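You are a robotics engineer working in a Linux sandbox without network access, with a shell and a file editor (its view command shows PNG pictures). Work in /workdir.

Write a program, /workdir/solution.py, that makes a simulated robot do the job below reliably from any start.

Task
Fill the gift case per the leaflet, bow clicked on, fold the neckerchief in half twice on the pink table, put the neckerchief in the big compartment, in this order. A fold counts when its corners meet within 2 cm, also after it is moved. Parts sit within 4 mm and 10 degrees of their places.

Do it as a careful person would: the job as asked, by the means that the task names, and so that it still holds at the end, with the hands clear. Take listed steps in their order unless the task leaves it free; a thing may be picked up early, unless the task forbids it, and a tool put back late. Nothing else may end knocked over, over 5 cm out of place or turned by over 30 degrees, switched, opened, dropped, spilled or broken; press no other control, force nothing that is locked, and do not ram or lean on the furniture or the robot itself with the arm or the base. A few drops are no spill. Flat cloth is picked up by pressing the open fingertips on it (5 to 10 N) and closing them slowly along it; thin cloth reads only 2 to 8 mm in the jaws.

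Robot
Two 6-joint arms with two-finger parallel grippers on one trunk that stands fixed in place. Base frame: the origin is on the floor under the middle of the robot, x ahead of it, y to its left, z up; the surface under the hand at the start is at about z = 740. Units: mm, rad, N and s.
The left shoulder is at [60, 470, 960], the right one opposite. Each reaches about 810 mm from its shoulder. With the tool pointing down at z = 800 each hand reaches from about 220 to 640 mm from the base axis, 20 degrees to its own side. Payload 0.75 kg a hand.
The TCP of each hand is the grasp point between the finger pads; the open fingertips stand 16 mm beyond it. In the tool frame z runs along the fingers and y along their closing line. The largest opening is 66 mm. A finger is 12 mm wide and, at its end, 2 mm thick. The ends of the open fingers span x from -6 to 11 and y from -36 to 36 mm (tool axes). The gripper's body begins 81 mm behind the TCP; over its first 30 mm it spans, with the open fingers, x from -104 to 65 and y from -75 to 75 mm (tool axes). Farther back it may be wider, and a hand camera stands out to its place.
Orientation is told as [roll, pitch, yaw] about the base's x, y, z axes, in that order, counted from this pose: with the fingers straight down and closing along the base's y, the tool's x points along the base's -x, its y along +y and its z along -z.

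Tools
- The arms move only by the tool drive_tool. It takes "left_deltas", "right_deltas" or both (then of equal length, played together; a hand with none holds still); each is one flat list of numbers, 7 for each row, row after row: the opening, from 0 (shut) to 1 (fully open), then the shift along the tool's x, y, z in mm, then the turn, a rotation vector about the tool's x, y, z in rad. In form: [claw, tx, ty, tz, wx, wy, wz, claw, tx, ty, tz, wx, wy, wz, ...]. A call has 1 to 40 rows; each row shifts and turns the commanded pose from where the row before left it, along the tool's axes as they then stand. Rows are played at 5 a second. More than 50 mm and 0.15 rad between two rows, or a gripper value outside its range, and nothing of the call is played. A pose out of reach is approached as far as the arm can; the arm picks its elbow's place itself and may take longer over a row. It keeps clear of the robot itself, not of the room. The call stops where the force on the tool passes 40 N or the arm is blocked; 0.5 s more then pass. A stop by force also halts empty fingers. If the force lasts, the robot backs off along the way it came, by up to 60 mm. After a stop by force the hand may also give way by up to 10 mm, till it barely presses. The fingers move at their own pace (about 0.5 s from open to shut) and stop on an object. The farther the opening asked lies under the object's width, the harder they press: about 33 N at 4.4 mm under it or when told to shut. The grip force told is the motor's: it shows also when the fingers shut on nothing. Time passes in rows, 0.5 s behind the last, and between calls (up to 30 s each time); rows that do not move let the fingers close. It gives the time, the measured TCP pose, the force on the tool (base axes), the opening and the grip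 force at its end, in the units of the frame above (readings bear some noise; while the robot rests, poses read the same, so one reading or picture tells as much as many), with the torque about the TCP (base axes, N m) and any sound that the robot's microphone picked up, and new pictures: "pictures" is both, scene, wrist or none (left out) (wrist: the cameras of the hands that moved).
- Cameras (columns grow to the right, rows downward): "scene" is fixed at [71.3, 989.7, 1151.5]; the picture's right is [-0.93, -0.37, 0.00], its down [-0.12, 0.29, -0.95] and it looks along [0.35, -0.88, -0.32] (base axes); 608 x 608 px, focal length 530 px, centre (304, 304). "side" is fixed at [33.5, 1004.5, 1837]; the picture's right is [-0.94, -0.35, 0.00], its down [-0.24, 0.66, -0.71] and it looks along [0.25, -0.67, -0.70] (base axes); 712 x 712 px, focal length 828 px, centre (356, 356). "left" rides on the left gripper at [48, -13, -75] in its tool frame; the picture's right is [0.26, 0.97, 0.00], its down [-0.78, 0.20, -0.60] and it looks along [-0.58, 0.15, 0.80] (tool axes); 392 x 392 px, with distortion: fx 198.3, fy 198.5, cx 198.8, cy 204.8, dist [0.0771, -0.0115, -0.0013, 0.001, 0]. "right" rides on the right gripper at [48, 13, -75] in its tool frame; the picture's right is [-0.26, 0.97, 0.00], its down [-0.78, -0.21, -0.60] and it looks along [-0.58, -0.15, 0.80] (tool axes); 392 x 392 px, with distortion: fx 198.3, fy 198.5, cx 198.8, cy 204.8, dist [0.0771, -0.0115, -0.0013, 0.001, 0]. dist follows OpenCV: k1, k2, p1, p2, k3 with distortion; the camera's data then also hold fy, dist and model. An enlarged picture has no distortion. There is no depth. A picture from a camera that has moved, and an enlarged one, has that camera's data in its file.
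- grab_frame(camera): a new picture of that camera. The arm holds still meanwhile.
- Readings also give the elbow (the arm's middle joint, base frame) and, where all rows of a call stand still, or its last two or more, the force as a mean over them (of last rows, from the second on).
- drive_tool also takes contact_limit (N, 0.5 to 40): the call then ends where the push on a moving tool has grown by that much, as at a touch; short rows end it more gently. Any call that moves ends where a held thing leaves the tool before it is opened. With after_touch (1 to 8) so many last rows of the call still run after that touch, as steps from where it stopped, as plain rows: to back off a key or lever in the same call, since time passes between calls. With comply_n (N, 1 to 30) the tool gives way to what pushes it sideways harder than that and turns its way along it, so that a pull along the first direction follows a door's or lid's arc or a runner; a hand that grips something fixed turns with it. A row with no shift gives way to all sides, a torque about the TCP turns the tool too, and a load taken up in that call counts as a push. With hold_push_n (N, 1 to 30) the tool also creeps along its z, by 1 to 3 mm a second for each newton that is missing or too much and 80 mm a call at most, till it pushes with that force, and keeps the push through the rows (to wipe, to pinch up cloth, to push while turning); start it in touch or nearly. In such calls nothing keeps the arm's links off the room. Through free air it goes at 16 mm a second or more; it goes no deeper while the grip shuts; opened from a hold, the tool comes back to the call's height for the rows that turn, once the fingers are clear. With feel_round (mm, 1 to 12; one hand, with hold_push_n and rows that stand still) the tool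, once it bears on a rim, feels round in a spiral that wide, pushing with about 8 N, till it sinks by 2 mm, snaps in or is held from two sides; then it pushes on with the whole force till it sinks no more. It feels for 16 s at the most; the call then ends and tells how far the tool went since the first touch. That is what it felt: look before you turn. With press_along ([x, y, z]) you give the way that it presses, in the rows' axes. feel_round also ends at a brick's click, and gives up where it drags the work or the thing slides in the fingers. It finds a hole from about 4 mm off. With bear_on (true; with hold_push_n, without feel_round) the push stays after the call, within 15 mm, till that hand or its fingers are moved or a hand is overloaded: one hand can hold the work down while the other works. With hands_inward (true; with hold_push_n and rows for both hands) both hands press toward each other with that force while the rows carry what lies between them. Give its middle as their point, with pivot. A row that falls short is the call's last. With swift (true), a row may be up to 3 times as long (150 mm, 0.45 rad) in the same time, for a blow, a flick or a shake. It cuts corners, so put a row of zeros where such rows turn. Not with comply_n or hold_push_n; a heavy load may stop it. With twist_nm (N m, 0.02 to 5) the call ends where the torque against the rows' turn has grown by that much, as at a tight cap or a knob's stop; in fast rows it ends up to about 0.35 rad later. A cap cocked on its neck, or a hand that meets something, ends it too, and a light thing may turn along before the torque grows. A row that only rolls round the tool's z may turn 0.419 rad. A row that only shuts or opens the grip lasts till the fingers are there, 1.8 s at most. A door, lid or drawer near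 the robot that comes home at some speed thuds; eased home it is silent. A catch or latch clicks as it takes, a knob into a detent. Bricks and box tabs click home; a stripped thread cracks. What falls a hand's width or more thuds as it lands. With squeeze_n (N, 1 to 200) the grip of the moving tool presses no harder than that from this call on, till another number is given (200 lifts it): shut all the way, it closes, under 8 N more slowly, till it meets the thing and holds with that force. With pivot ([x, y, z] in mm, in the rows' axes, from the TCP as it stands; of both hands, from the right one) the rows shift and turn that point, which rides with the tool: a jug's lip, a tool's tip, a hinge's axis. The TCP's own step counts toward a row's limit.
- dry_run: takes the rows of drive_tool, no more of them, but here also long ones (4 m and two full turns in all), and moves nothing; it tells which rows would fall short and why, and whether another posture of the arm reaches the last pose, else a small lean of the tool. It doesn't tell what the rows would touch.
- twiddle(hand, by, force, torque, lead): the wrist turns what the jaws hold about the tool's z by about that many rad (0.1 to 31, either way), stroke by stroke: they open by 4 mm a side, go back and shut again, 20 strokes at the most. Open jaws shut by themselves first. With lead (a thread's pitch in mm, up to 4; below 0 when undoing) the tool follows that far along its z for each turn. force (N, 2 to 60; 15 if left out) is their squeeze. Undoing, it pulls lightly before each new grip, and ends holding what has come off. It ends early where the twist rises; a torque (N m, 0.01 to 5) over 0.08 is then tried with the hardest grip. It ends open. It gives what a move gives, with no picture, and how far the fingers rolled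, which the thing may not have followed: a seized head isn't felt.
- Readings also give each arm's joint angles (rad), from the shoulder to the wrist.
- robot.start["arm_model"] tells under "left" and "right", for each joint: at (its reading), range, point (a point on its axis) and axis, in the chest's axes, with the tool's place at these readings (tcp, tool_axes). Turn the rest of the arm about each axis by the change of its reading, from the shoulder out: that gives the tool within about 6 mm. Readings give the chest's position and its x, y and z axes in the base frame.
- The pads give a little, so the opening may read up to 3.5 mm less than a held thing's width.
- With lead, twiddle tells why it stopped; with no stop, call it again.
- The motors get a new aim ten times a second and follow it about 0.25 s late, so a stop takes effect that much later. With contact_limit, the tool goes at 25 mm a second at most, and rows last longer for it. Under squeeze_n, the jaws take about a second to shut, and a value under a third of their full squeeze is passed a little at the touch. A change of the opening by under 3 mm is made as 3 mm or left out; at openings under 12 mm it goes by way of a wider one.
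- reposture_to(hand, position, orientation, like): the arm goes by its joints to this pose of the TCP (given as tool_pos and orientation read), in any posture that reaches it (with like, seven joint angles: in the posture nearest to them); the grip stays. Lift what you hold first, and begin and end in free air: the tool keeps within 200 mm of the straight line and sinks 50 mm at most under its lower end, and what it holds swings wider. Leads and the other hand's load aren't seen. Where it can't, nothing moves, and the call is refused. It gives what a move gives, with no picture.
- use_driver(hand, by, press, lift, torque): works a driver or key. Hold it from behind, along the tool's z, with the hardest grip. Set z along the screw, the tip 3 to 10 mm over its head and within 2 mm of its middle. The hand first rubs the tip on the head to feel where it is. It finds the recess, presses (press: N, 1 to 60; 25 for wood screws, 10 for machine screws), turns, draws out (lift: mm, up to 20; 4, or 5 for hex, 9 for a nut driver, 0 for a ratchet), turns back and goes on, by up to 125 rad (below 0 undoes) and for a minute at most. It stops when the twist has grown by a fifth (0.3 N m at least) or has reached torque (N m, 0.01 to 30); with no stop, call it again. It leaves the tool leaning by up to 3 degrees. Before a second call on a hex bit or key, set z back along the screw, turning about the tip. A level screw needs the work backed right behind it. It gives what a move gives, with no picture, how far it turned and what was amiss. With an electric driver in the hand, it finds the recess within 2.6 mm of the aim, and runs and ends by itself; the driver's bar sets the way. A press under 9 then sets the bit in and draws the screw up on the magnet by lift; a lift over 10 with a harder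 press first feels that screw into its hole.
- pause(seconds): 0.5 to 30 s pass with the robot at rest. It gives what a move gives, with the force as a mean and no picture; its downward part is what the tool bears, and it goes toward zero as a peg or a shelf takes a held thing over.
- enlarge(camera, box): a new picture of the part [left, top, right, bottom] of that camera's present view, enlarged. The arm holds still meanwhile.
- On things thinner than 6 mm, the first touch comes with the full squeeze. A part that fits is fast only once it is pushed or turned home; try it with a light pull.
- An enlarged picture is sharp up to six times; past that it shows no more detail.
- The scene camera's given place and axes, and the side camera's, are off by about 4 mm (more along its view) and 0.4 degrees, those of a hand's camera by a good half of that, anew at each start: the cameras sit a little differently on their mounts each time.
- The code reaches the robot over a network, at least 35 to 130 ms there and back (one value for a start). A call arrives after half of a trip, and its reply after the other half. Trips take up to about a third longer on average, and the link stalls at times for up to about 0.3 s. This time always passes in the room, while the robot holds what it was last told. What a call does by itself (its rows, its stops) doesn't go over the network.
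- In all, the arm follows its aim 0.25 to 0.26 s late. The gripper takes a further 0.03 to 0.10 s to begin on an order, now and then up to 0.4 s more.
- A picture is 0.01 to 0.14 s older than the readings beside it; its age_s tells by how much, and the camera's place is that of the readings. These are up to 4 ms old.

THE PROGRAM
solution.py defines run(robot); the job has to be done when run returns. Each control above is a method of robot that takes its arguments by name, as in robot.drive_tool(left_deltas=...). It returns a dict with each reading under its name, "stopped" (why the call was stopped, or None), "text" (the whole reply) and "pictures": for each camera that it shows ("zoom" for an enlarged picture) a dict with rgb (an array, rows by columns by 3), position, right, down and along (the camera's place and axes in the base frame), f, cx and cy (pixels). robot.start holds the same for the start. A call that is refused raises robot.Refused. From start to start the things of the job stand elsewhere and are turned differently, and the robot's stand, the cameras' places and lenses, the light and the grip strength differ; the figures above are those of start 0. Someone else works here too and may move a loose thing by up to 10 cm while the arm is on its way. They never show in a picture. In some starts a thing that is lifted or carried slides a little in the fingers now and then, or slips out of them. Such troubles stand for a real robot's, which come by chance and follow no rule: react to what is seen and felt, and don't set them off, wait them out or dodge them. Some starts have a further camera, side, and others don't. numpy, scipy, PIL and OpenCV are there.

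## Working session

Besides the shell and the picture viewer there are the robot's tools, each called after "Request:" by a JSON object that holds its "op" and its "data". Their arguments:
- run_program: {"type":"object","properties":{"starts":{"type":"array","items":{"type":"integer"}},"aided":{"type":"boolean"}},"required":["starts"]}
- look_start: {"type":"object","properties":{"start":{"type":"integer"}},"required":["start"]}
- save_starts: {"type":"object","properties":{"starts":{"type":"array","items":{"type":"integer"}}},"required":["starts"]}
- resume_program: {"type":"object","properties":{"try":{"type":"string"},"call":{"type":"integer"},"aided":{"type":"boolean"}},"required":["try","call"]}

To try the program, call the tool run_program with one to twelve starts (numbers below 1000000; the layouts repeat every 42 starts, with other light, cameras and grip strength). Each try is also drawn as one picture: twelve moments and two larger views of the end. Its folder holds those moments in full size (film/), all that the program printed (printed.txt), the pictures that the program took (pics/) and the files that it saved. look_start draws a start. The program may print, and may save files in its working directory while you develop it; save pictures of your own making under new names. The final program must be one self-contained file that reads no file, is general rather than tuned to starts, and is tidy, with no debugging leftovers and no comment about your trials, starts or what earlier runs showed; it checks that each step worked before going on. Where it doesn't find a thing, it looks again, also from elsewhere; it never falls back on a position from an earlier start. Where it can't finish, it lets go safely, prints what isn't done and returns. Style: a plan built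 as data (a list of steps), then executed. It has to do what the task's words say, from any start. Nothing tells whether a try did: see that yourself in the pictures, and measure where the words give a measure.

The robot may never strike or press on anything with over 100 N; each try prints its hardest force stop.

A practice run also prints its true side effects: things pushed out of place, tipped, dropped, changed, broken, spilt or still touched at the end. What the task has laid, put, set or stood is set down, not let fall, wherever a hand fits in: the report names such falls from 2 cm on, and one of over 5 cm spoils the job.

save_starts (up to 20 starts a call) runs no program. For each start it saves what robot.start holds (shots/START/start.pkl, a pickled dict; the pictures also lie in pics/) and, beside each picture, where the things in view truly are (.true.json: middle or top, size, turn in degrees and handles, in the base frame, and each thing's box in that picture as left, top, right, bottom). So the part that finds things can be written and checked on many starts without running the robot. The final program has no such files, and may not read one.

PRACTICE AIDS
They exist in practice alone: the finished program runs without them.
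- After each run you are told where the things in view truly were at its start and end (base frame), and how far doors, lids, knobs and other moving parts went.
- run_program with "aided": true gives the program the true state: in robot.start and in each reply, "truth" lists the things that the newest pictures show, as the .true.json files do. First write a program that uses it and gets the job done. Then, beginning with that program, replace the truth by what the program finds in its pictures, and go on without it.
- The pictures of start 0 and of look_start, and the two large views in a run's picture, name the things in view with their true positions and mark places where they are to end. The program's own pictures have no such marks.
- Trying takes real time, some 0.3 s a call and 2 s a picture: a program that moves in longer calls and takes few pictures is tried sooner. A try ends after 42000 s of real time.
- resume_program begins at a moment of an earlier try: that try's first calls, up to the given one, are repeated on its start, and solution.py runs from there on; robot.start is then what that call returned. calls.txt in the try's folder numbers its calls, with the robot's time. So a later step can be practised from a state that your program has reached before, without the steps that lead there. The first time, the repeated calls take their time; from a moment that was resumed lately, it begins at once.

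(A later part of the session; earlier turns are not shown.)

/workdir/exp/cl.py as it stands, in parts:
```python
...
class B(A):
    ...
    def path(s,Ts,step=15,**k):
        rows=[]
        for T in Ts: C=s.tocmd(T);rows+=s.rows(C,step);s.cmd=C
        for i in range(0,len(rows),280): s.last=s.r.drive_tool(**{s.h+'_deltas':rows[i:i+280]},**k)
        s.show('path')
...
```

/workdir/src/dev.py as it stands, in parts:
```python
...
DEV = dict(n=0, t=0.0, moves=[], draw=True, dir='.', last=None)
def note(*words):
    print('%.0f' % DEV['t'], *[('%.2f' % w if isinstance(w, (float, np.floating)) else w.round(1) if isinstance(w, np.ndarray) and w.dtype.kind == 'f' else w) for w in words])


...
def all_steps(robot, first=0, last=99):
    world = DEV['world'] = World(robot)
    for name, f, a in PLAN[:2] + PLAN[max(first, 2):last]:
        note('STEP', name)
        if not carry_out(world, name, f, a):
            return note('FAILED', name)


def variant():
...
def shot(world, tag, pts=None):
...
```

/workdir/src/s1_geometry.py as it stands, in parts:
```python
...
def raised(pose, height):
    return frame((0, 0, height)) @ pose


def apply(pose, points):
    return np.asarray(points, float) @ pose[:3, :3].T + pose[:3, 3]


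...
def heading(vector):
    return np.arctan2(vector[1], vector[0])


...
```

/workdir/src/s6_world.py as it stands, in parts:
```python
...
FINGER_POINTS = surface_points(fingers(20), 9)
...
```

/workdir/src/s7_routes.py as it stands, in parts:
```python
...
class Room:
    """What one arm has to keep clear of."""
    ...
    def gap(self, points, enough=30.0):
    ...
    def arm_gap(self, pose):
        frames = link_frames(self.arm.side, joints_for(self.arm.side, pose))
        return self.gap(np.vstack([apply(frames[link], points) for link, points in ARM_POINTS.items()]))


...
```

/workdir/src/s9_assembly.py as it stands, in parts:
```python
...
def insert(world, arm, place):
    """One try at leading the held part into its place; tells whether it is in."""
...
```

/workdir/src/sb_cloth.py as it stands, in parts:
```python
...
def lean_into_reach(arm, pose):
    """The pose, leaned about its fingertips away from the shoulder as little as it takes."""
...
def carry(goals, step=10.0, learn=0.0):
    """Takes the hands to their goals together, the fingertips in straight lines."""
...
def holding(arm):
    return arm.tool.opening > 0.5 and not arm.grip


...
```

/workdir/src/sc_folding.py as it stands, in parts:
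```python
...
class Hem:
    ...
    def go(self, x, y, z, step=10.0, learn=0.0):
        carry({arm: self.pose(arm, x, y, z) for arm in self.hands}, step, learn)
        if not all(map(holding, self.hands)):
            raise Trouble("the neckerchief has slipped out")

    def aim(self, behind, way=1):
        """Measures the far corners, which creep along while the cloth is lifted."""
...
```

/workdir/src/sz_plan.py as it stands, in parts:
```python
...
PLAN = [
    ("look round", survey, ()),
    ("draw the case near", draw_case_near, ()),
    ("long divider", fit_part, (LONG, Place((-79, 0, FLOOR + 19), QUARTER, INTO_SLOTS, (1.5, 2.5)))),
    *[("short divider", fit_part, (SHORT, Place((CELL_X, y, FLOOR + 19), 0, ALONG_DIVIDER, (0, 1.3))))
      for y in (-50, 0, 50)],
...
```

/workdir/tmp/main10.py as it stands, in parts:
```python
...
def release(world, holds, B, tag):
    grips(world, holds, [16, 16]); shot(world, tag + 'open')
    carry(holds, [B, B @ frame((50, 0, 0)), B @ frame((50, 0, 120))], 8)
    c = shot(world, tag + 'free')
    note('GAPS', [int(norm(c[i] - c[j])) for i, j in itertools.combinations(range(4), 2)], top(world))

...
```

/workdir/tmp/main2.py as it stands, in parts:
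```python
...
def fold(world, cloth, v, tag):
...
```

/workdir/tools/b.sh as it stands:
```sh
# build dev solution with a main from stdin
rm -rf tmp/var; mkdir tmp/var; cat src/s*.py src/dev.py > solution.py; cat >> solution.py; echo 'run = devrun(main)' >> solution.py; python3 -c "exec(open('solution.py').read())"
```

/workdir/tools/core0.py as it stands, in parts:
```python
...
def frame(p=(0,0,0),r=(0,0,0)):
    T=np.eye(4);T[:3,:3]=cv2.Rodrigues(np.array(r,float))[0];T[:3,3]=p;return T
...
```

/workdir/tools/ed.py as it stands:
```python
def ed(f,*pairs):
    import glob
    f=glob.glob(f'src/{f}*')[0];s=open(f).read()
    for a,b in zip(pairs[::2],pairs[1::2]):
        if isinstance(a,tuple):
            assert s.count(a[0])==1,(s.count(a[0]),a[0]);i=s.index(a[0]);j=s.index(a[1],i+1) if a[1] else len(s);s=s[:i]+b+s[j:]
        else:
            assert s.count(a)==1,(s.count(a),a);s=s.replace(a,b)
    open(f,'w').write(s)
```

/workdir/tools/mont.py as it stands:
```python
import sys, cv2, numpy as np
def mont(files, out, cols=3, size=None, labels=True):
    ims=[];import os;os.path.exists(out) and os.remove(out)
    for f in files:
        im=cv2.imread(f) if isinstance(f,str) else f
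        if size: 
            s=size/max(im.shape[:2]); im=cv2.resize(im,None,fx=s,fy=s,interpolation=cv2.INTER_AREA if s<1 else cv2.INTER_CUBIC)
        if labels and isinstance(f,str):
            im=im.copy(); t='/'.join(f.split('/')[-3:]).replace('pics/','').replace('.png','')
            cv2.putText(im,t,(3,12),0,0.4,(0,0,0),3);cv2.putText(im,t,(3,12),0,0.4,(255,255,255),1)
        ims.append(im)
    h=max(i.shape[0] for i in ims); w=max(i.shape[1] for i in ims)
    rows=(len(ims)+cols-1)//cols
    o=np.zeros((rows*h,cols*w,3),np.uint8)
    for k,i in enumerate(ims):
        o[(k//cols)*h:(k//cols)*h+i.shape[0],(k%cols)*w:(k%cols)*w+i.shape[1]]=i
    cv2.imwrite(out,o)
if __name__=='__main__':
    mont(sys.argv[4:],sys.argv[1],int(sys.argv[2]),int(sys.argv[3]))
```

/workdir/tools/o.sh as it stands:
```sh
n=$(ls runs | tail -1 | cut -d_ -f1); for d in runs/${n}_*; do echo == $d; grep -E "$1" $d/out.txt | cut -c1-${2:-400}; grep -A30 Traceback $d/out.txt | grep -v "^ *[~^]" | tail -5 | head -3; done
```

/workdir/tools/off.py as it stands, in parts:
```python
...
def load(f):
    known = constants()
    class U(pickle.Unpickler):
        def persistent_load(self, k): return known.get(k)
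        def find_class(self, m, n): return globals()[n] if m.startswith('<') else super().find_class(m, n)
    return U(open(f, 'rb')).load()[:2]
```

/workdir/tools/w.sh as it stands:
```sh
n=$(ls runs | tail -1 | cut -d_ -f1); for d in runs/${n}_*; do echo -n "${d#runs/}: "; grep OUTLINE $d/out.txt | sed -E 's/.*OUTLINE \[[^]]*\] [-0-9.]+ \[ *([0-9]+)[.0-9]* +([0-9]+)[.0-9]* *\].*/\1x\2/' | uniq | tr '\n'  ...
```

Request:
{"op": "run_program", "data": {"starts": [1,7,15,19,20,22], "aided": true}}

```text
start 1: the program ran to its end; ended at 297 s after 181 calls; force stops 0; side effects: wg scarf is still touched; picture: runs/059_start1/film.png
truly, at the start (base frame, mm): long divider middle [415.0, 202.0, 765.0], turned 0.0 degrees; short divider middle [285.0, 333.0, 765.0], turned -90.0 degrees; short divider middle [285.0, 297.0, 765.0], turned -90.0 degrees; short divider middle [285.0, 261.0, 765.0], turned -90.0 degrees; greeting card middle [285.0, 369.0, 767.0], turned 0.0 degrees; soap box middle [642.0, 387.0, 779.0], turned -51.0 degrees; rose water bottle middle [327.0, 462.0, 785.0], turned -22.0 degrees; amber oil bottle middle [364.0, 338.0, 785.0], turned 147.0 degrees; incense box middle [543.0, 365.0, 779.0], turned -153.0 degrees; red bow middle [650.0, 154.0, 752.0], turned 178.0 degrees; neckerchief middle [415.0, -256.0, 740.0], its own corners [[257.0, -75.0, 740.0], [234.0, -414.0, 740.0], [573.0, -437.0, 740.0], [596.0, -98.0, 740.0]], 100% lying open; pink table top [580.0, -70.0, 740.0], turned -90.0 degrees; big compartment top [447.0, 45.0, 746.0], turned -90.0 degrees; gift case middle [415.0, 45.0, 765.0], turned -90.0 degrees
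truly, at the end (base frame, mm): long divider middle [415.0, 202.0, 765.0], turned 0.0 degrees; short divider middle [285.0, 333.0, 765.0], turned -90.0 degrees; short divider middle [285.0, 297.0, 765.0], turned -90.0 degrees; short divider middle [285.0, 261.0, 765.0], turned -90.0 degrees; greeting card middle [285.0, 369.0, 767.0], turned 0.0 degrees; soap box middle [642.0, 387.0, 779.0], turned -51.0 degrees; rose water bottle middle [327.0, 462.0, 785.0], turned -22.0 degrees; amber oil bottle middle [364.0, 338.0, 785.0], turned 147.0 degrees; incense box middle [543.0, 365.0, 779.0], turned -153.0 degrees; red bow middle [650.0, 154.0, 752.0], turned 178.0 degrees; neckerchief middle [320.0, 567.0, 836.0], its own corners [[389.0, 516.0, 743.0], [377.0, 577.0, 828.0], [335.0, 539.0, 863.0], [390.0, 504.0, 740.0]], 15% lying open; pink table top [580.0, -70.0, 740.0], turned -90.0 degrees; big compartment top [427.0, 66.0, 746.0], turned -90.0 degrees; gift case middle [395.0, 66.0, 765.0], turned -90.0 degrees; gift case leaflet middle [800.0, -11.0, 873.0], turned -89.0 degrees

start 7: the program ran to its end; ended at 252 s after 160 calls; force stops 0; side effects: none; picture: runs/059_start7/film.png
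truly, at the start (base frame, mm): long divider middle [415.0, 202.0, 765.0], turned 0.0 degrees; short divider middle [285.0, 333.0, 765.0], turned -90.0 degrees; short divider middle [285.0, 297.0, 765.0], turned -90.0 degrees; short divider middle [285.0, 261.0, 765.0], turned -90.0 degrees; greeting card middle [285.0, 369.0, 767.0], turned 0.0 degrees; soap box middle [471.0, 279.0, 779.0], turned 174.0 degrees; rose water bottle middle [379.0, 380.0, 785.0], turned -135.0 degrees; amber oil bottle middle [669.0, 220.0, 785.0], turned -114.0 degrees; incense box middle [470.0, 474.0, 779.0], turned -65.0 degrees; red bow middle [510.0, 358.0, 752.0], turned -21.0 degrees; neckerchief middle [431.0, -298.0, 740.0], its own corners [[276.0, -114.0, 740.0], [247.0, -453.0, 740.0], [586.0, -482.0, 740.0], [615.0, -143.0, 740.0]], 100% lying open; pink table top [580.0, -70.0, 740.0], turned -90.0 degrees; big compartment top [447.0, 45.0, 746.0], turned -90.0 degrees; gift case middle [415.0, 45.0, 765.0], turned -90.0 degrees
truly, at the end (base frame, mm): long divider middle [415.0, 202.0, 765.0], turned 0.0 degrees; short divider middle [285.0, 333.0, 765.0], turned -90.0 degrees; short divider middle [285.0, 297.0, 765.0], turned -90.0 degrees; short divider middle [285.0, 261.0, 765.0], turned -90.0 degrees; greeting card middle [285.0, 369.0, 767.0], turned 0.0 degrees; soap box middle [471.0, 279.0, 779.0], turned 174.0 degrees; rose water bottle middle [379.0, 380.0, 785.0], turned -135.0 degrees; amber oil bottle middle [669.0, 220.0, 785.0], turned -114.0 degrees; incense box middle [470.0, 474.0, 779.0], turned -65.0 degrees; red bow middle [510.0, 358.0, 752.0], turned -21.0 degrees; neckerchief middle [525.0, -325.0, 752.0], its own corners [[494.0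, -228.0, 758.0], [444.0, -421.0, 741.0], [416.0, -359.0, 740.0], [559.0, -144.0, 740.0]], 32% lying open; pink table top [580.0, -70.0, 740.0], turned -90.0 degrees; big compartment top [427.0, 66.0, 746.0], turned -90.0 degrees; gift case middle [395.0, 66.0, 765.0], turned -90.0 degrees

start 15: the program ran to its end; ended at 624 s after 340 calls; force stops 0; side effects: wg scarf is still touched; picture: runs/059_start15/film.png
truly, at the start (base frame, mm): long divider middle [415.0, 202.0, 765.0], turned 0.0 degrees; short divider middle [285.0, 333.0, 765.0], turned -90.0 degrees; short divider middle [285.0, 297.0, 765.0], turned -90.0 degrees; short divider middle [285.0, 261.0, 765.0], turned -90.0 degrees; greeting card middle [285.0, 369.0, 767.0], turned 0.0 degrees; soap box middle [363.0, 285.0, 779.0], turned -167.0 degrees; rose water bottle middle [553.0, 192.0, 785.0], turned -76.0 degrees; amber oil bottle middle [384.0, 429.0, 785.0], turned -11.0 degrees; incense box middle [482.0, 398.0, 779.0], turned 25.0 degrees; red bow middle [695.0, 371.0, 752.0], turned -23.0 degrees; neckerchief middle [421.0, -315.0, 740.0], its own corners [[247.0, -149.0, 740.0], [255.0, -489.0, 740.0], [595.0, -481.0, 740.0], [587.0, -141.0, 740.0]], 100% lying open; pink table top [580.0, -70.0, 740.0], turned -90.0 degrees; big compartment top [447.0, 45.0, 746.0], turned -90.0 degrees; gift case middle [415.0, 45.0, 765.0], turned -90.0 degrees
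truly, at the end (base frame, mm): long divider middle [415.0, 202.0, 765.0], turned 0.0 degrees; short divider middle [285.0, 333.0, 765.0], turned -90.0 degrees; short divider middle [285.0, 297.0, 765.0], turned -90.0 degrees; short divider middle [285.0, 261.0, 765.0], turned -90.0 degrees; greeting card middle [285.0, 369.0, 767.0], turned 0.0 degrees; soap box middle [363.0, 285.0, 779.0], turned -167.0 degrees; rose water bottle middle [553.0, 192.0, 785.0], turned -76.0 degrees; amber oil bottle middle [384.0, 429.0, 785.0], turned -11.0 degrees; incense box middle [482.0, 398.0, 779.0], turned 25.0 degrees; red bow middle [695.0, 371.0, 752.0], turned -23.0 degrees; neckerchief middle [316.0, -204.0, 745.0], its own corners [[312.0, -215.0, 743.0], [421.0, -259.0, 752.0], [253.0, -228.0, 742.0], [297.0, -250.0, 740.0]], 18% lying open; pink table top [580.0, -70.0, 740.0], turned -90.0 degrees; big compartment top [427.0, 66.0, 746.0], turned -90.0 degrees; gift case middle [395.0, 66.0, 765.0], turned -90.0 degrees

start 19: the program ran to its end; ended at 245 s after 159 calls; force stops 0; side effects: none; picture: runs/059_start19/film.png
truly, at the start (base frame, mm): long divider middle [701.0, 384.0, 759.0], turned -32.0 degrees; short divider middle [285.0, 333.0, 765.0], turned -90.0 degrees; short divider middle [285.0, 297.0, 765.0], turned -90.0 degrees; short divider middle [285.0, 261.0, 765.0], turned -90.0 degrees; greeting card middle [285.0, 369.0, 767.0], turned 0.0 degrees; soap box middle [492.0, 258.0, 779.0], turned 45.0 degrees; rose water bottle middle [439.0, 463.0, 785.0], turned -157.0 degrees; amber oil bottle middle [607.0, 260.0, 785.0], turned -116.0 degrees; incense box middle [372.0, 492.0, 779.0], turned -172.0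 degrees; red bow middle [512.0, 401.0, 752.0], turned -109.0 degrees; neckerchief middle [397.0, -314.0, 740.0], its own corners [[220.0, -152.0, 740.0], [235.0, -491.0, 740.0], [574.0, -476.0, 740.0], [559.0, -137.0, 740.0]], 100% lying open; pink table top [580.0, -70.0, 740.0], turned -90.0 degrees; big compartment top [447.0, 45.0, 746.0], turned -90.0 degrees; gift case middle [415.0, 45.0, 765.0], turned -90.0 degrees
truly, at the end (base frame, mm): long divider middle [701.0, 384.0, 759.0], turned -32.0 degrees; short divider middle [285.0, 333.0, 765.0], turned -90.0 degrees; short divider middle [285.0, 297.0, 765.0], turned -90.0 degrees; short divider middle [285.0, 261.0, 765.0], turned -90.0 degrees; greeting card middle [285.0, 369.0, 767.0], turned 0.0 degrees; soap box middle [492.0, 258.0, 779.0], turned 45.0 degrees; rose water bottle middle [439.0, 463.0, 785.0], turned -157.0 degrees; amber oil bottle middle [607.0, 260.0, 785.0], turned -116.0 degrees; incense box middle [372.0, 492.0, 779.0], turned -172.0 degrees; red bow middle [512.0, 401.0, 752.0], turned -109.0 degrees; neckerchief middle [536.0, -327.0, 752.0], its own corners [[411.0, -290.0, 746.0], [437.0, -384.0, 742.0], [427.0, -380.0, 740.0], [597.0, -165.0, 745.0]], 35% lying open; pink table top [580.0, -70.0, 740.0], turned -90.0 degrees; big compartment top [428.0, 64.0, 746.0], turned -90.0 degrees; gift case middle [396.0, 64.0, 765.0], turned -90.0 degrees

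start 20: the program ran to its end; ended at 545 s after 306 calls; force stops 0; side effects: wg scarf is still touched; picture: runs/059_start20/film.png
truly, at the start (base frame, mm): long divider middle [415.0, 202.0, 765.0], turned 0.0 degrees; short divider middle [285.0, 333.0, 765.0], turned -90.0 degrees; short divider middle [285.0, 297.0, 765.0], turned -90.0 degrees; short divider middle [285.0, 261.0, 765.0], turned -90.0 degrees; greeting card middle [285.0, 369.0, 767.0], turned 0.0 degrees; soap box middle [561.0, 194.0, 779.0], turned -171.0 degrees; rose water bottle middle [462.0, 304.0, 785.0], turned 156.0 degrees; amber oil bottle middle [530.0, 323.0, 785.0], turned -127.0 degrees; incense box middle [375.0, 356.0, 779.0], turned 113.0 degrees; red bow middle [551.0, 477.0, 752.0], turned 33.0 degrees; neckerchief middle [440.0, -288.0, 740.0], its own corners [[225.0, -181.0, 740.0], [333.0, -503.0, 740.0], [655.0, -395.0, 740.0], [547.0, -73.0, 740.0]], 100% lying open; pink table top [580.0, -70.0, 740.0], turned -90.0 degrees; big compartment top [447.0, 45.0, 746.0], turned -90.0 degrees; gift case middle [415.0, 45.0, 765.0], turned -90.0 degrees; gift case leaflet middle [766.0, 148.0, 873.0], turned -79.0 degrees
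truly, at the end (base frame, mm): long divider middle [415.0, 202.0, 765.0], turned 0.0 degrees; short divider middle [285.0, 333.0, 765.0], turned -90.0 degrees; short divider middle [285.0, 297.0, 765.0], turned -90.0 degrees; short divider middle [285.0, 261.0, 765.0], turned -90.0 degrees; greeting card middle [285.0, 369.0, 767.0], turned 0.0 degrees; soap box middle [561.0, 194.0, 779.0], turned -171.0 degrees; rose water bottle middle [462.0, 304.0, 785.0], turned 156.0 degrees; amber oil bottle middle [530.0, 323.0, 785.0], turned -127.0 degrees; incense box middle [375.0, 356.0, 779.0], turned 113.0 degrees; red bow middle [551.0, 477.0, 752.0], turned 33.0 degrees; neckerchief middle [393.0, -174.0, 801.0], its own corners [[396.0, -230.0, 881.0], [338.0, -181.0, 740.0], [331.0, -205.0, 747.0], [396.0, -219.0, 917.0]], 10% lying open; pink table top [580.0, -70.0, 740.0], turned -90.0 degrees; big compartment top [427.0, 67.0, 746.0], turned -90.0 degrees; gift case middle [395.0, 67.0, 765.0], turned -90.0 degrees; gift case leaflet middle [766.0, 148.0, 873.0], turned -79.0 degrees

start 22: the program ran to its end; ended at 302 s after 183 calls; force stops 0; side effects: wg scarf is still touched; picture: runs/059_start22/film.png
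truly, at the start (base frame, mm): long divider middle [415.0, 202.0, 765.0], turned 0.0 degrees; short divider middle [285.0, 333.0, 765.0], turned -90.0 degrees; short divider middle [285.0, 297.0, 765.0], turned -90.0 degrees; short divider middle [285.0, 261.0, 765.0], turned -90.0 degrees; greeting card middle [285.0, 369.0, 767.0], turned 0.0 degrees; soap box middle [602.0, 103.0, 779.0], turned 173.0 degrees; rose water bottle middle [471.0, 330.0, 785.0], turned -171.0 degrees; amber oil bottle middle [723.0, 257.0, 785.0], turned 48.0 degrees; incense box middle [383.0, 275.0, 779.0], turned -15.0 degrees; red bow middle [586.0, 363.0, 752.0], turned -71.0 degrees; neckerchief middle [386.0, -344.0, 740.0], its own corners [[219.0, -171.0, 740.0], [213.0, -511.0, 740.0], [553.0, -517.0, 740.0], [559.0, -177.0, 740.0]], 100% lying open; pink table top [580.0, -70.0, 740.0], turned -90.0 degrees; big compartment top [447.0, 45.0, 746.0], turned -90.0 degrees; gift case middle [415.0, 45.0, 765.0], turned -90.0 degrees
truly, at the end (base frame, mm): long divider middle [415.0, 202.0, 765.0], turned 0.0 degrees; short divider middle [285.0, 333.0, 765.0], turned -90.0 degrees; short divider middle [285.0, 297.0, 765.0], turned -90.0 degrees; short divider middle [285.0, 261.0, 765.0], turned -90.0 degrees; greeting card middle [285.0, 369.0, 767.0], turned 0.0 degrees; soap box middle [602.0, 103.0, 779.0], turned 173.0 degrees; rose water bottle middle [471.0, 330.0, 785.0], turned -171.0 degrees; amber oil bottle middle [723.0, 257.0, 785.0], turned 48.0 degrees; incense box middle [383.0, 275.0, 779.0], turned -15.0 degrees; red bow middle [586.0, 363.0, 752.0], turned -72.0 degrees; neckerchief middle [341.0, 549.0, 820.0], its own corners [[410.0, 464.0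, 755.0], [259.0, 643.0, 825.0], [298.0, 664.0, 858.0], [434.0, 484.0, 740.0]], 16% lying open; pink table top [580.0, -70.0, 740.0], turned -90.0 degrees; big compartment top [427.0, 65.0, 746.0], turned -90.0 degrees; gift case middle [396.0, 65.0, 765.0], turned -90.0 degrees; gift case leaflet middle [805.0, -26.0, 873.0], turned -79.0 degrees
```

```bash
cd /workdir; sh tools/o.sh 'VARI|TEST.*0\.[0-4]|END|INCASE|TROUBLE|STOP|LAND2|AIM' 100 | head -70; sh tools/w.sh
```

```text
== runs/059_start1
0 VARIANT 1
156 END1 gap 9 xy 5 [[-4,-3,6],[-1,4,8]] [0,-7] 9 0.49
272 TROUBLE a corner of the neckerchief is not to be seen
276 STOP ['stopped in row 9 (right hand): the held thing left the tool; the commanded pose is now th
276 TROUBLE the arm was stopped
285 TROUBLE the neckerchief is not to be seen
289 TROUBLE the neckerchief is not to be seen
293 TROUBLE the neckerchief is not to be seen
297 TROUBLE the neckerchief is not to be seen
== runs/059_start15
0 VARIANT 0
160 END1 gap 20 xy 16 [[-15,-4,12],[3,8,3]] [3,-3] 12 0.48
278 TROUBLE a corner of the neckerchief is not to be seen
281 STOP ['stopped in row 8 (left hand): the held thing left the tool; the commanded pose is now the
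281 TROUBLE the arm was stopped
362 TROUBLE out of reach
468 TROUBLE out of reach
552 TROUBLE out of reach
624 STOP ["left hand out of reach, approached as fa: row 2 (row 2: the arm would meet the robot's bo
624 TROUBLE the arm was stopped
== runs/059_start19
0 VARIANT 4
144 TROUBLE a corner of the neckerchief is not to be seen
147 STOP ['stopped in row 9 (left hand): the held thing left the tool; the commanded pose is now the
147 TROUBLE the arm was stopped
175 TROUBLE the neckerchief is not to be seen
199 TROUBLE the neckerchief is not to be seen
222 TROUBLE the neckerchief is not to be seen
245 TROUBLE the neckerchief is not to be seen
== runs/059_start20
0 VARIANT 3
158 END1 gap 10 xy 9 [[1,-9,4],[5,7,5]] [-2,-6] 11 0.48
277 TROUBLE a corner of the neckerchief is not to be seen
281 STOP ['stopped in row 8 (left hand): the held thing left the tool; the commanded pose is now the
281 TROUBLE the arm was stopped
366 TROUBLE a corner of the neckerchief is not to be seen
455 TROUBLE a corner of the neckerchief is not to be seen
542 TROUBLE out of reach
545 STOP ['stopped in row 9 (left hand): the held thing left the tool; the commanded pose is now the
545 TROUBLE the arm was stopped
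== runs/059_start22
0 VARIANT 2
160 END1 gap 10 xy 8 [[-5,-2,2],[1,8,6]] [6,-4] 6 0.48
277 TROUBLE a corner of the neckerchief is not to be seen
281 STOP ['stopped in row 8 (right hand): the held thing left the tool; the commanded pose is now th
281 TROUBLE the arm was stopped
289 TROUBLE the neckerchief is not to be seen
294 TROUBLE the neckerchief is not to be seen
298 TROUBLE the neckerchief is not to be seen
302 TROUBLE the neckerchief is not to be seen
== runs/059_start7
0 VARIANT 5
146 TROUBLE a corner of the neckerchief is not to be seen
150 STOP ['stopped in row 9 (left hand): the held thing left the tool; the commanded pose is now the
150 TROUBLE the arm was stopped
179 TROUBLE the neckerchief is not to be seen
202 TROUBLE the neckerchief is not to be seen
227 TROUBLE the neckerchief is not to be seen
251 TROUBLE the neckerchief is not to be seen
059_start1: 333x157 332x157 333x158 
059_start15: 331x149 330x148 329x149 176x148 154x148 126x147 119x150 118x149 112x128 119x132 100x123 101x119 
059_start19: 
059_start20: 332x142 329x146 330x143 256x136 269x136 246x138 243x138 212x127 206x128 
059_start22: 328x151 328x150 327x150 
059_start7: 
```

```bash
cd /workdir; fs=""; for t in hang up; do for s in 1 15 20 22; do fs="$fs $(ls runs/059_start$s/c*${t}2.jpg | head -1)"; done; for s in 19 7; do fs="$fs $(ls runs/059_start$s/c*${t}1.jpg | head -1)"; done; done; python3 tools/mont.py tmp/m.png 6 320 $fs; python3 - <<'EOF'
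import pickle,numpy as np
for s,t in ((1,272),(15,278),(20,277),(22,277),(19,144),(7,146)):
    log=pickle.load(open(f'runs/059_start{s}/log.pkl','rb'))
    for n,k,r in log:
        if 'left_tool_pos' in r: L,R,T=r['left_tool_pos'],r['right_tool_pos'],r['time_s']
        if T>t+0.6: break
        c=[x for x in r.get('truth') or [] if x['name']=='neckerchief']
        if c: out=(np.round(L),np.round(R),np.array(c[0]['own_corners']).astype(int).tolist())
    print(s,*out)
EOF
```

```text
1 [ 489. -129.  895.] [ 525. -231.  895.] [[331, -250, 742], [521, -241, 882], [529, -246, 879], [317, -238, 747]]
15 [ 486. -117.  904.] [ 516. -238.  899.] [[330, -260, 740], [509, -247, 890], [518, -250, 887], [313, -248, 749]]
20 [ 490. -131.  895.] [ 522. -250.  896.] [[338, -211, 740], [524, -254, 893], [526, -255, 878], [309, -230, 745]]
22 [ 495. -121.  903.] [ 517. -237.  896.] [[362, -253, 740], [510, -249, 887], [518, -254, 885], [326, -258, 741]]
19 [ 486. -114.  918.] [ 560. -423.  914.] [[484, -110, 900], [561, -429, 910], [377, -473, 740], [318, -138, 740]]
7 [ 491. -106.  908.] [ 563. -421.  911.] [[484, -104, 899], [564, -425, 904], [379, -465, 740], [321, -130, 740]]
```

View /workdir/tmp/m.png

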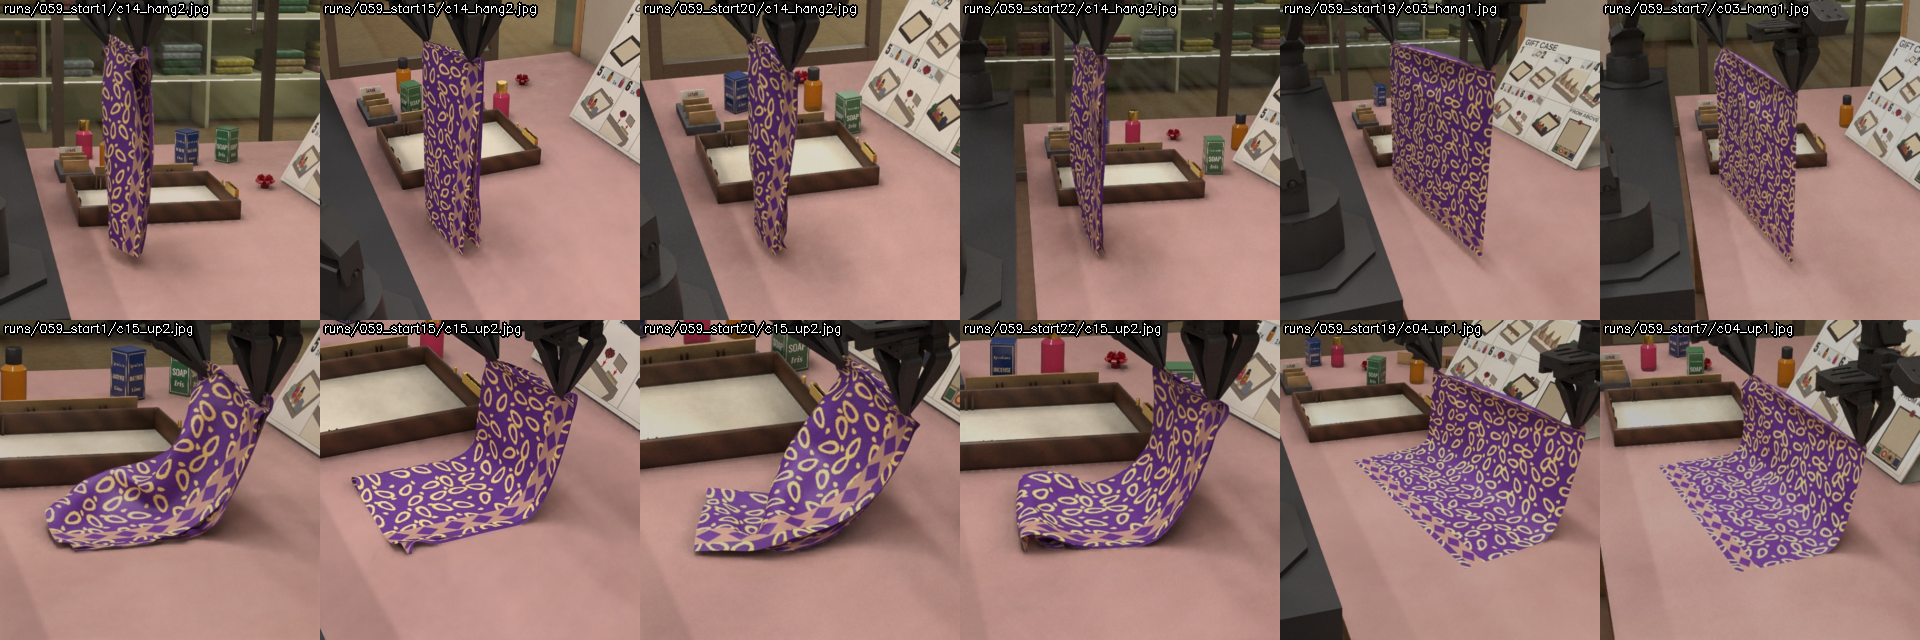

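```bash
cd /workdir; python3 - <<'EOF'
import cv2,glob,numpy as np
fs=['runs/059_start19/s05.jpg','runs/059_start19/s06.jpg','runs/059_start15/s16.jpg','runs/059_start15/s17.jpg']
ims=[cv2.imread(f) for f in fs]; print([None if i is None else i.shape for i in ims])
cv2.imwrite('tmp/m.png',np.hstack([i[:,:422] for i in ims if i is not None]))
EOF
```

```text
[(422, 422, 3), (422, 422, 3), (422, 422, 3), (422, 422, 3)]
```

View /workdir/tmp/m.png

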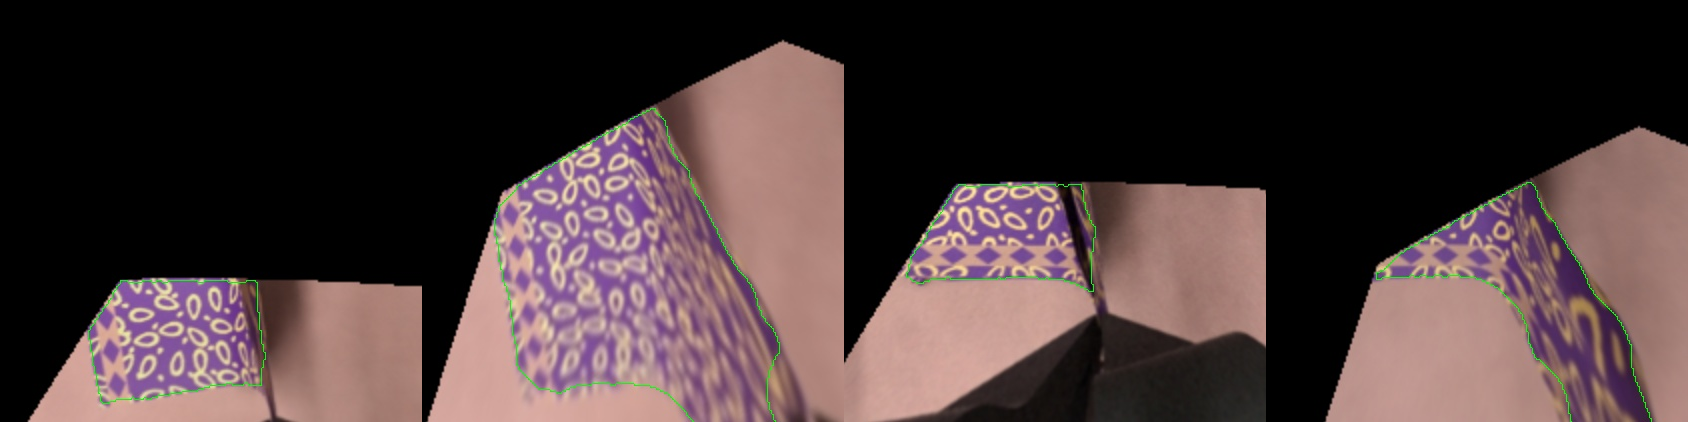

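```bash
cd /workdir; python3 - <<'EOF'
import sys; sys.path.insert(0,'tools')
from ed import ed
ed('sc', ('    hem.go(-25, 20, length + 15)', '    hem.go(x + 16, y'), '''    hem.go(-70, 25, length + 12)
    hem.go(135, 0, length - 38, 8)
    shot(world, "hang")  # DEV
    hem.go(185, -10, length - 160, 8)
    shot(world, "up")  # DEV
    hem.place = hem.place @ frame((20, 5, 0))
    hem.go(95, 0, 118)
    hem.aim(60, -1)
    note("AIM", hem.place[:2, 3], heading(hem.place[:, 0]))  # DEV
    x, y = hem.fold.landing
    hem.go(50, y, 88, 8, 0.7)
    hem.aim(25, -1)
''')
ed('sa', "(-behind, -70)", "(-behind, -120)")
ed('sb', '''        carry({arm: arm.pose() @ frame((0, 0, -length)) for arm in arms}, step)
''', '''        carry({arm: arm.pose() @ frame((0, 0, -length)) for arm in arms}, step)


def put_cloth_down(world):
    """Lowers the hands that are shut on the cloth as far as there is room, and lets it go."""
    rooms = {arm: Room(world, arm, [world.cloth], parked=True) for arm in world.arms.values()
             if not arm.grip and not arm.held}

    def has_room(arm, drop):
        pose = lean_into_reach(arm, raised(arm.pose(), -drop))
        return min(rooms[arm].gap(apply(pose, FINGER_POINTS)), rooms[arm].arm_gap(pose)) > 5

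    if any(holding(arm) and arm.tool.opening < 8 for arm in rooms):
        drop = next(drop for drop in itertools.count(0, 5) if not all(has_room(arm, drop + 5) for arm in rooms))
        carry({arm: raised(arm.pose(), -drop) for arm in rooms})
        release(rooms, 16)
''')
ed('s9', '''    """Sets down what the hands hold, and takes them clear."""
''', '''    """Sets down what the hands hold, and takes them clear."""
    put_cloth_down(world)
''')
EOF
cat > tmp/cloth.py <<'EOF'
def main(robot):
    DEV.update(draw=False, checkpoints=True)
    globals()['TRIES'] = 1
    k = variant()
    if k % 2:
        PLAN[14][2][0].opening = 44
    if k >= 2:
        PLAN[12][2][0].landing = (7, -4)
    all_steps(robot, 12, 15)
EOF
cat tmp/cloth.py | sh tools/b.sh
```

```text
(no output)
```

Request:
{"op": "run_program", "data": {"starts": [1,7,15,19,20,22], "aided": true}}

```text
start 1: the program ran to its end; ended at 299 s after 185 calls; force stops 0; side effects: none; picture: runs/060_start1/film.png
truly, at the start (base frame, mm): long divider middle [415.0, 202.0, 765.0], turned 0.0 degrees; short divider middle [285.0, 333.0, 765.0], turned -90.0 degrees; short divider middle [285.0, 297.0, 765.0], turned -90.0 degrees; short divider middle [285.0, 261.0, 765.0], turned -90.0 degrees; greeting card middle [285.0, 369.0, 767.0], turned 0.0 degrees; soap box middle [642.0, 387.0, 779.0], turned -51.0 degrees; rose water bottle middle [327.0, 462.0, 785.0], turned -22.0 degrees; amber oil bottle middle [364.0, 338.0, 785.0], turned 147.0 degrees; incense box middle [543.0, 365.0, 779.0], turned -153.0 degrees; red bow middle [650.0, 154.0, 752.0], turned 178.0 degrees; neckerchief middle [415.0, -256.0, 740.0], its own corners [[257.0, -75.0, 740.0], [234.0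, -414.0, 740.0], [573.0, -437.0, 740.0], [596.0, -98.0, 740.0]], 100% lying open; pink table top [580.0, -70.0, 740.0], turned -90.0 degrees; big compartment top [447.0, 45.0, 746.0], turned -90.0 degrees; gift case middle [415.0, 45.0, 765.0], turned -90.0 degrees
truly, at the end (base frame, mm): long divider middle [415.0, 202.0, 765.0], turned 0.0 degrees; short divider middle [285.0, 333.0, 765.0], turned -90.0 degrees; short divider middle [285.0, 297.0, 765.0], turned -90.0 degrees; short divider middle [285.0, 261.0, 765.0], turned -90.0 degrees; greeting card middle [285.0, 369.0, 767.0], turned 0.0 degrees; soap box middle [642.0, 387.0, 779.0], turned -51.0 degrees; rose water bottle middle [327.0, 462.0, 785.0], turned -22.0 degrees; amber oil bottle middle [364.0, 338.0, 785.0], turned 147.0 degrees; incense box middle [543.0, 365.0, 779.0], turned -153.0 degrees; red bow middle [650.0, 154.0, 752.0], turned 178.0 degrees; neckerchief middle [449.0, -210.0, 745.0], its own corners [[408.0, -268.0, 740.0], [399.0, -296.0, 745.0], [400.0, -298.0, 740.0], [403.0, -265.0, 741.0]], 24% lying open; pink table top [580.0, -70.0, 740.0], turned -90.0 degrees; big compartment top [428.0, 66.0, 746.0], turned -90.0 degrees; gift case middle [397.0, 66.0, 765.0], turned -90.0 degrees; gift case leaflet middle [800.0, -11.0, 873.0], turned -89.0 degrees

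start 7: the program ran to its end; ended at 315 s after 183 calls; force stops 0; side effects: none; picture: runs/060_start7/film.png
truly, at the start (base frame, mm): long divider middle [415.0, 202.0, 765.0], turned 0.0 degrees; short divider middle [285.0, 333.0, 765.0], turned -90.0 degrees; short divider middle [285.0, 297.0, 765.0], turned -90.0 degrees; short divider middle [285.0, 261.0, 765.0], turned -90.0 degrees; greeting card middle [285.0, 369.0, 767.0], turned 0.0 degrees; soap box middle [471.0, 279.0, 779.0], turned 174.0 degrees; rose water bottle middle [379.0, 380.0, 785.0], turned -135.0 degrees; amber oil bottle middle [669.0, 220.0, 785.0], turned -114.0 degrees; incense box middle [470.0, 474.0, 779.0], turned -65.0 degrees; red bow middle [510.0, 358.0, 752.0], turned -21.0 degrees; neckerchief middle [431.0, -298.0, 740.0], its own corners [[276.0, -114.0, 740.0], [247.0, -453.0, 740.0], [586.0, -482.0, 740.0], [615.0, -143.0, 740.0]], 100% lying open; pink table top [580.0, -70.0, 740.0], turned -90.0 degrees; big compartment top [447.0, 45.0, 746.0], turned -90.0 degrees; gift case middle [415.0, 45.0, 765.0], turned -90.0 degrees
truly, at the end (base frame, mm): long divider middle [415.0, 202.0, 765.0], turned 0.0 degrees; short divider middle [285.0, 333.0, 765.0], turned -90.0 degrees; short divider middle [285.0, 297.0, 765.0], turned -90.0 degrees; short divider middle [285.0, 261.0, 765.0], turned -90.0 degrees; greeting card middle [285.0, 369.0, 767.0], turned 0.0 degrees; soap box middle [471.0, 279.0, 779.0], turned 174.0 degrees; rose water bottle middle [379.0, 380.0, 785.0], turned -135.0 degrees; amber oil bottle middle [669.0, 220.0, 785.0], turned -114.0 degrees; incense box middle [470.0, 474.0, 779.0], turned -65.0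 degrees; red bow middle [510.0, 358.0, 752.0], turned -21.0 degrees; neckerchief middle [421.0, -196.0, 748.0], its own corners [[362.0, -252.0, 749.0], [376.0, -222.0, 741.0], [357.0, -261.0, 740.0], [362.0, -258.0, 742.0]], 19% lying open; pink table top [580.0, -70.0, 740.0], turned -90.0 degrees; big compartment top [427.0, 66.0, 746.0], turned -90.0 degrees; gift case middle [396.0, 66.0, 765.0], turned -90.0 degrees; gift case leaflet middle [771.0, -46.0, 873.0], turned -81.0 degrees

start 15: the program ran to its end; ended at 311 s after 182 calls; force stops 0; side effects: none; picture: runs/060_start15/film.png
truly, at the start (base frame, mm): long divider middle [415.0, 202.0, 765.0], turned 0.0 degrees; short divider middle [285.0, 333.0, 765.0], turned -90.0 degrees; short divider middle [285.0, 297.0, 765.0], turned -90.0 degrees; short divider middle [285.0, 261.0, 765.0], turned -90.0 degrees; greeting card middle [285.0, 369.0, 767.0], turned 0.0 degrees; soap box middle [363.0, 285.0, 779.0], turned -167.0 degrees; rose water bottle middle [553.0, 192.0, 785.0], turned -76.0 degrees; amber oil bottle middle [384.0, 429.0, 785.0], turned -11.0 degrees; incense box middle [482.0, 398.0, 779.0], turned 25.0 degrees; red bow middle [695.0, 371.0, 752.0], turned -23.0 degrees; neckerchief middle [421.0, -315.0, 740.0], its own corners [[247.0, -149.0, 740.0], [255.0, -489.0, 740.0], [595.0, -481.0, 740.0], [587.0, -141.0, 740.0]], 100% lying open; pink table top [580.0, -70.0, 740.0], turned -90.0 degrees; big compartment top [447.0, 45.0, 746.0], turned -90.0 degrees; gift case middle [415.0, 45.0, 765.0], turned -90.0 degrees
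truly, at the end (base frame, mm): long divider middle [415.0, 202.0, 765.0], turned 0.0 degrees; short divider middle [285.0, 333.0, 765.0], turned -90.0 degrees; short divider middle [285.0, 297.0, 765.0], turned -90.0 degrees; short divider middle [285.0, 261.0, 765.0], turned -90.0 degrees; greeting card middle [285.0, 369.0, 767.0], turned 0.0 degrees; soap box middle [363.0, 285.0, 779.0], turned -167.0 degrees; rose water bottle middle [553.0, 192.0, 785.0], turned -76.0 degrees; amber oil bottle middle [384.0, 429.0, 785.0], turned -11.0 degrees; incense box middle [482.0, 398.0, 779.0], turned 25.0 degrees; red bow middle [695.0, 371.0, 752.0], turned -23.0 degrees; neckerchief middle [434.0, -183.0, 748.0], its own corners [[394.0, -247.0, 740.0], [399.0, -260.0, 751.0], [390.0, -261.0, 745.0], [378.0, -222.0, 740.0]], 20% lying open; pink table top [580.0, -70.0, 740.0], turned -90.0 degrees; big compartment top [426.0, 66.0, 746.0], turned -90.0 degrees; gift case middle [394.0, 66.0, 765.0], turned -90.0 degrees; gift case leaflet middle [812.0, -68.0, 873.0], turned -87.0 degrees

start 19: the program ran to its end; ended at 316 s after 182 calls; force stops 0; side effects: none; picture: runs/060_start19/film.png
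truly, at the start (base frame, mm): long divider middle [701.0, 384.0, 759.0], turned -32.0 degrees; short divider middle [285.0, 333.0, 765.0], turned -90.0 degrees; short divider middle [285.0, 297.0, 765.0], turned -90.0 degrees; short divider middle [285.0, 261.0, 765.0], turned -90.0 degrees; greeting card middle [285.0, 369.0, 767.0], turned 0.0 degrees; soap box middle [492.0, 258.0, 779.0], turned 45.0 degrees; rose water bottle middle [439.0, 463.0, 785.0], turned -157.0 degrees; amber oil bottle middle [607.0, 260.0, 785.0], turned -116.0 degrees; incense box middle [372.0, 492.0, 779.0], turned -172.0 degrees; red bow middle [512.0, 401.0, 752.0], turned -109.0 degrees; neckerchief middle [397.0, -314.0, 740.0], its own corners [[220.0, -152.0, 740.0], [235.0, -491.0, 740.0], [574.0, -476.0, 740.0], [559.0, -137.0, 740.0]], 100% lying open; pink table top [580.0, -70.0, 740.0], turned -90.0 degrees; big compartment top [447.0, 45.0, 746.0], turned -90.0 degrees; gift case middle [415.0, 45.0, 765.0], turned -90.0 degrees
truly, at the end (base frame, mm): long divider middle [701.0, 384.0, 759.0], turned -32.0 degrees; short divider middle [285.0, 333.0, 765.0], turned -90.0 degrees; short divider middle [285.0, 297.0, 765.0], turned -90.0 degrees; short divider middle [285.0, 261.0, 765.0], turned -90.0 degrees; greeting card middle [285.0, 369.0, 767.0], turned 0.0 degrees; soap box middle [492.0, 258.0, 779.0], turned 45.0 degrees; rose water bottle middle [439.0, 463.0, 785.0], turned -157.0 degrees; amber oil bottle middle [607.0, 260.0, 785.0], turned -116.0 degrees; incense box middle [372.0, 492.0, 779.0], turned -172.0 degrees; red bow middle [512.0, 401.0, 752.0], turned -109.0 degrees; neckerchief middle [400.0, -183.0, 754.0], its own corners [[359.0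, -233.0, 748.0], [380.0, -216.0, 741.0], [359.0, -245.0, 740.0], [354.0, -244.0, 746.0]], 15% lying open; pink table top [580.0, -70.0, 740.0], turned -90.0 degrees; big compartment top [428.0, 64.0, 746.0], turned -90.0 degrees; gift case middle [396.0, 64.0, 765.0], turned -90.0 degrees; gift case leaflet middle [787.0, 34.0, 873.0], turned -82.0 degrees

start 20: the program ran to its end; ended at 348 s after 198 calls; force stops 0; side effects: none; picture: runs/060_start20/film.png
truly, at the start (base frame, mm): long divider middle [415.0, 202.0, 765.0], turned 0.0 degrees; short divider middle [285.0, 333.0, 765.0], turned -90.0 degrees; short divider middle [285.0, 297.0, 765.0], turned -90.0 degrees; short divider middle [285.0, 261.0, 765.0], turned -90.0 degrees; greeting card middle [285.0, 369.0, 767.0], turned 0.0 degrees; soap box middle [561.0, 194.0, 779.0], turned -171.0 degrees; rose water bottle middle [462.0, 304.0, 785.0], turned 156.0 degrees; amber oil bottle middle [530.0, 323.0, 785.0], turned -127.0 degrees; incense box middle [375.0, 356.0, 779.0], turned 113.0 degrees; red bow middle [551.0, 477.0, 752.0], turned 33.0 degrees; neckerchief middle [440.0, -288.0, 740.0], its own corners [[225.0, -181.0, 740.0], [333.0, -503.0, 740.0], [655.0, -395.0, 740.0], [547.0, -73.0, 740.0]], 100% lying open; pink table top [580.0, -70.0, 740.0], turned -90.0 degrees; big compartment top [447.0, 45.0, 746.0], turned -90.0 degrees; gift case middle [415.0, 45.0, 765.0], turned -90.0 degrees; gift case leaflet middle [766.0, 148.0, 873.0], turned -79.0 degrees
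truly, at the end (base frame, mm): long divider middle [415.0, 202.0, 765.0], turned 0.0 degrees; short divider middle [285.0, 333.0, 765.0], turned -90.0 degrees; short divider middle [285.0, 297.0, 765.0], turned -90.0 degrees; short divider middle [285.0, 261.0, 765.0], turned -90.0 degrees; greeting card middle [285.0, 369.0, 767.0], turned 0.0 degrees; soap box middle [561.0, 194.0, 779.0], turned -171.0 degrees; rose water bottle middle [462.0, 304.0, 785.0], turned 156.0 degrees; amber oil bottle middle [530.0, 323.0, 785.0], turned -127.0 degrees; incense box middle [375.0, 356.0, 779.0], turned 113.0 degrees; red bow middle [551.0, 477.0, 752.0], turned 33.0 degrees; neckerchief middle [422.0, -72.0, 772.0], its own corners [[361.0, 9.0, 748.0], [372.0, -137.0, 740.0], [345.0, -154.0, 743.0], [384.0, -11.0, 751.0]], 19% lying open; pink table top [580.0, -70.0, 740.0], turned -90.0 degrees; big compartment top [428.0, 66.0, 746.0], turned -90.0 degrees; gift case middle [396.0, 66.0, 765.0], turned -90.0 degrees

start 22: the program ran to its end; ended at 316 s after 188 calls; force stops 0; side effects: none; picture: runs/060_start22/film.png
truly, at the start (base frame, mm): long divider middle [415.0, 202.0, 765.0], turned 0.0 degrees; short divider middle [285.0, 333.0, 765.0], turned -90.0 degrees; short divider middle [285.0, 297.0, 765.0], turned -90.0 degrees; short divider middle [285.0, 261.0, 765.0], turned -90.0 degrees; greeting card middle [285.0, 369.0, 767.0], turned 0.0 degrees; soap box middle [602.0, 103.0, 779.0], turned 173.0 degrees; rose water bottle middle [471.0, 330.0, 785.0], turned -171.0 degrees; amber oil bottle middle [723.0, 257.0, 785.0], turned 48.0 degrees; incense box middle [383.0, 275.0, 779.0], turned -15.0 degrees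; red bow middle [586.0, 363.0, 752.0], turned -71.0 degrees; neckerchief middle [386.0, -344.0, 740.0], its own corners [[219.0, -171.0, 740.0], [213.0, -511.0, 740.0], [553.0, -517.0, 740.0], [559.0, -177.0, 740.0]], 100% lying open; pink table top [580.0, -70.0, 740.0], turned -90.0 degrees; big compartment top [447.0, 45.0, 746.0], turned -90.0 degrees; gift case middle [415.0, 45.0, 765.0], turned -90.0 degrees
truly, at the end (base frame, mm): long divider middle [415.0, 202.0, 765.0], turned 0.0 degrees; short divider middle [285.0, 333.0, 765.0], turned -90.0 degrees; short divider middle [285.0, 297.0, 765.0], turned -90.0 degrees; short divider middle [285.0, 261.0, 765.0], turned -90.0 degrees; greeting card middle [285.0, 369.0, 767.0], turned 0.0 degrees; soap box middle [602.0, 103.0, 779.0], turned 173.0 degrees; rose water bottle middle [471.0, 330.0, 785.0], turned -171.0 degrees; amber oil bottle middle [723.0, 257.0, 785.0], turned 48.0 degrees; incense box middle [383.0, 275.0, 779.0], turned -15.0 degrees; red bow middle [586.0, 363.0, 752.0], turned -71.0 degrees; neckerchief middle [444.0, -169.0, 746.0], its own corners [[381.0, -228.0, 762.0], [403.0, -205.0, 740.0], [383.0, -215.0, 740.0], [376.0, -224.0, 743.0]], 19% lying open; pink table top [580.0, -70.0, 740.0], turned -90.0 degrees; big compartment top [428.0, 65.0, 746.0], turned -90.0 degrees; gift case middle [396.0, 65.0, 765.0], turned -90.0 degrees; gift case leaflet middle [805.0, -26.0, 873.0], turned -79.0 degrees
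```

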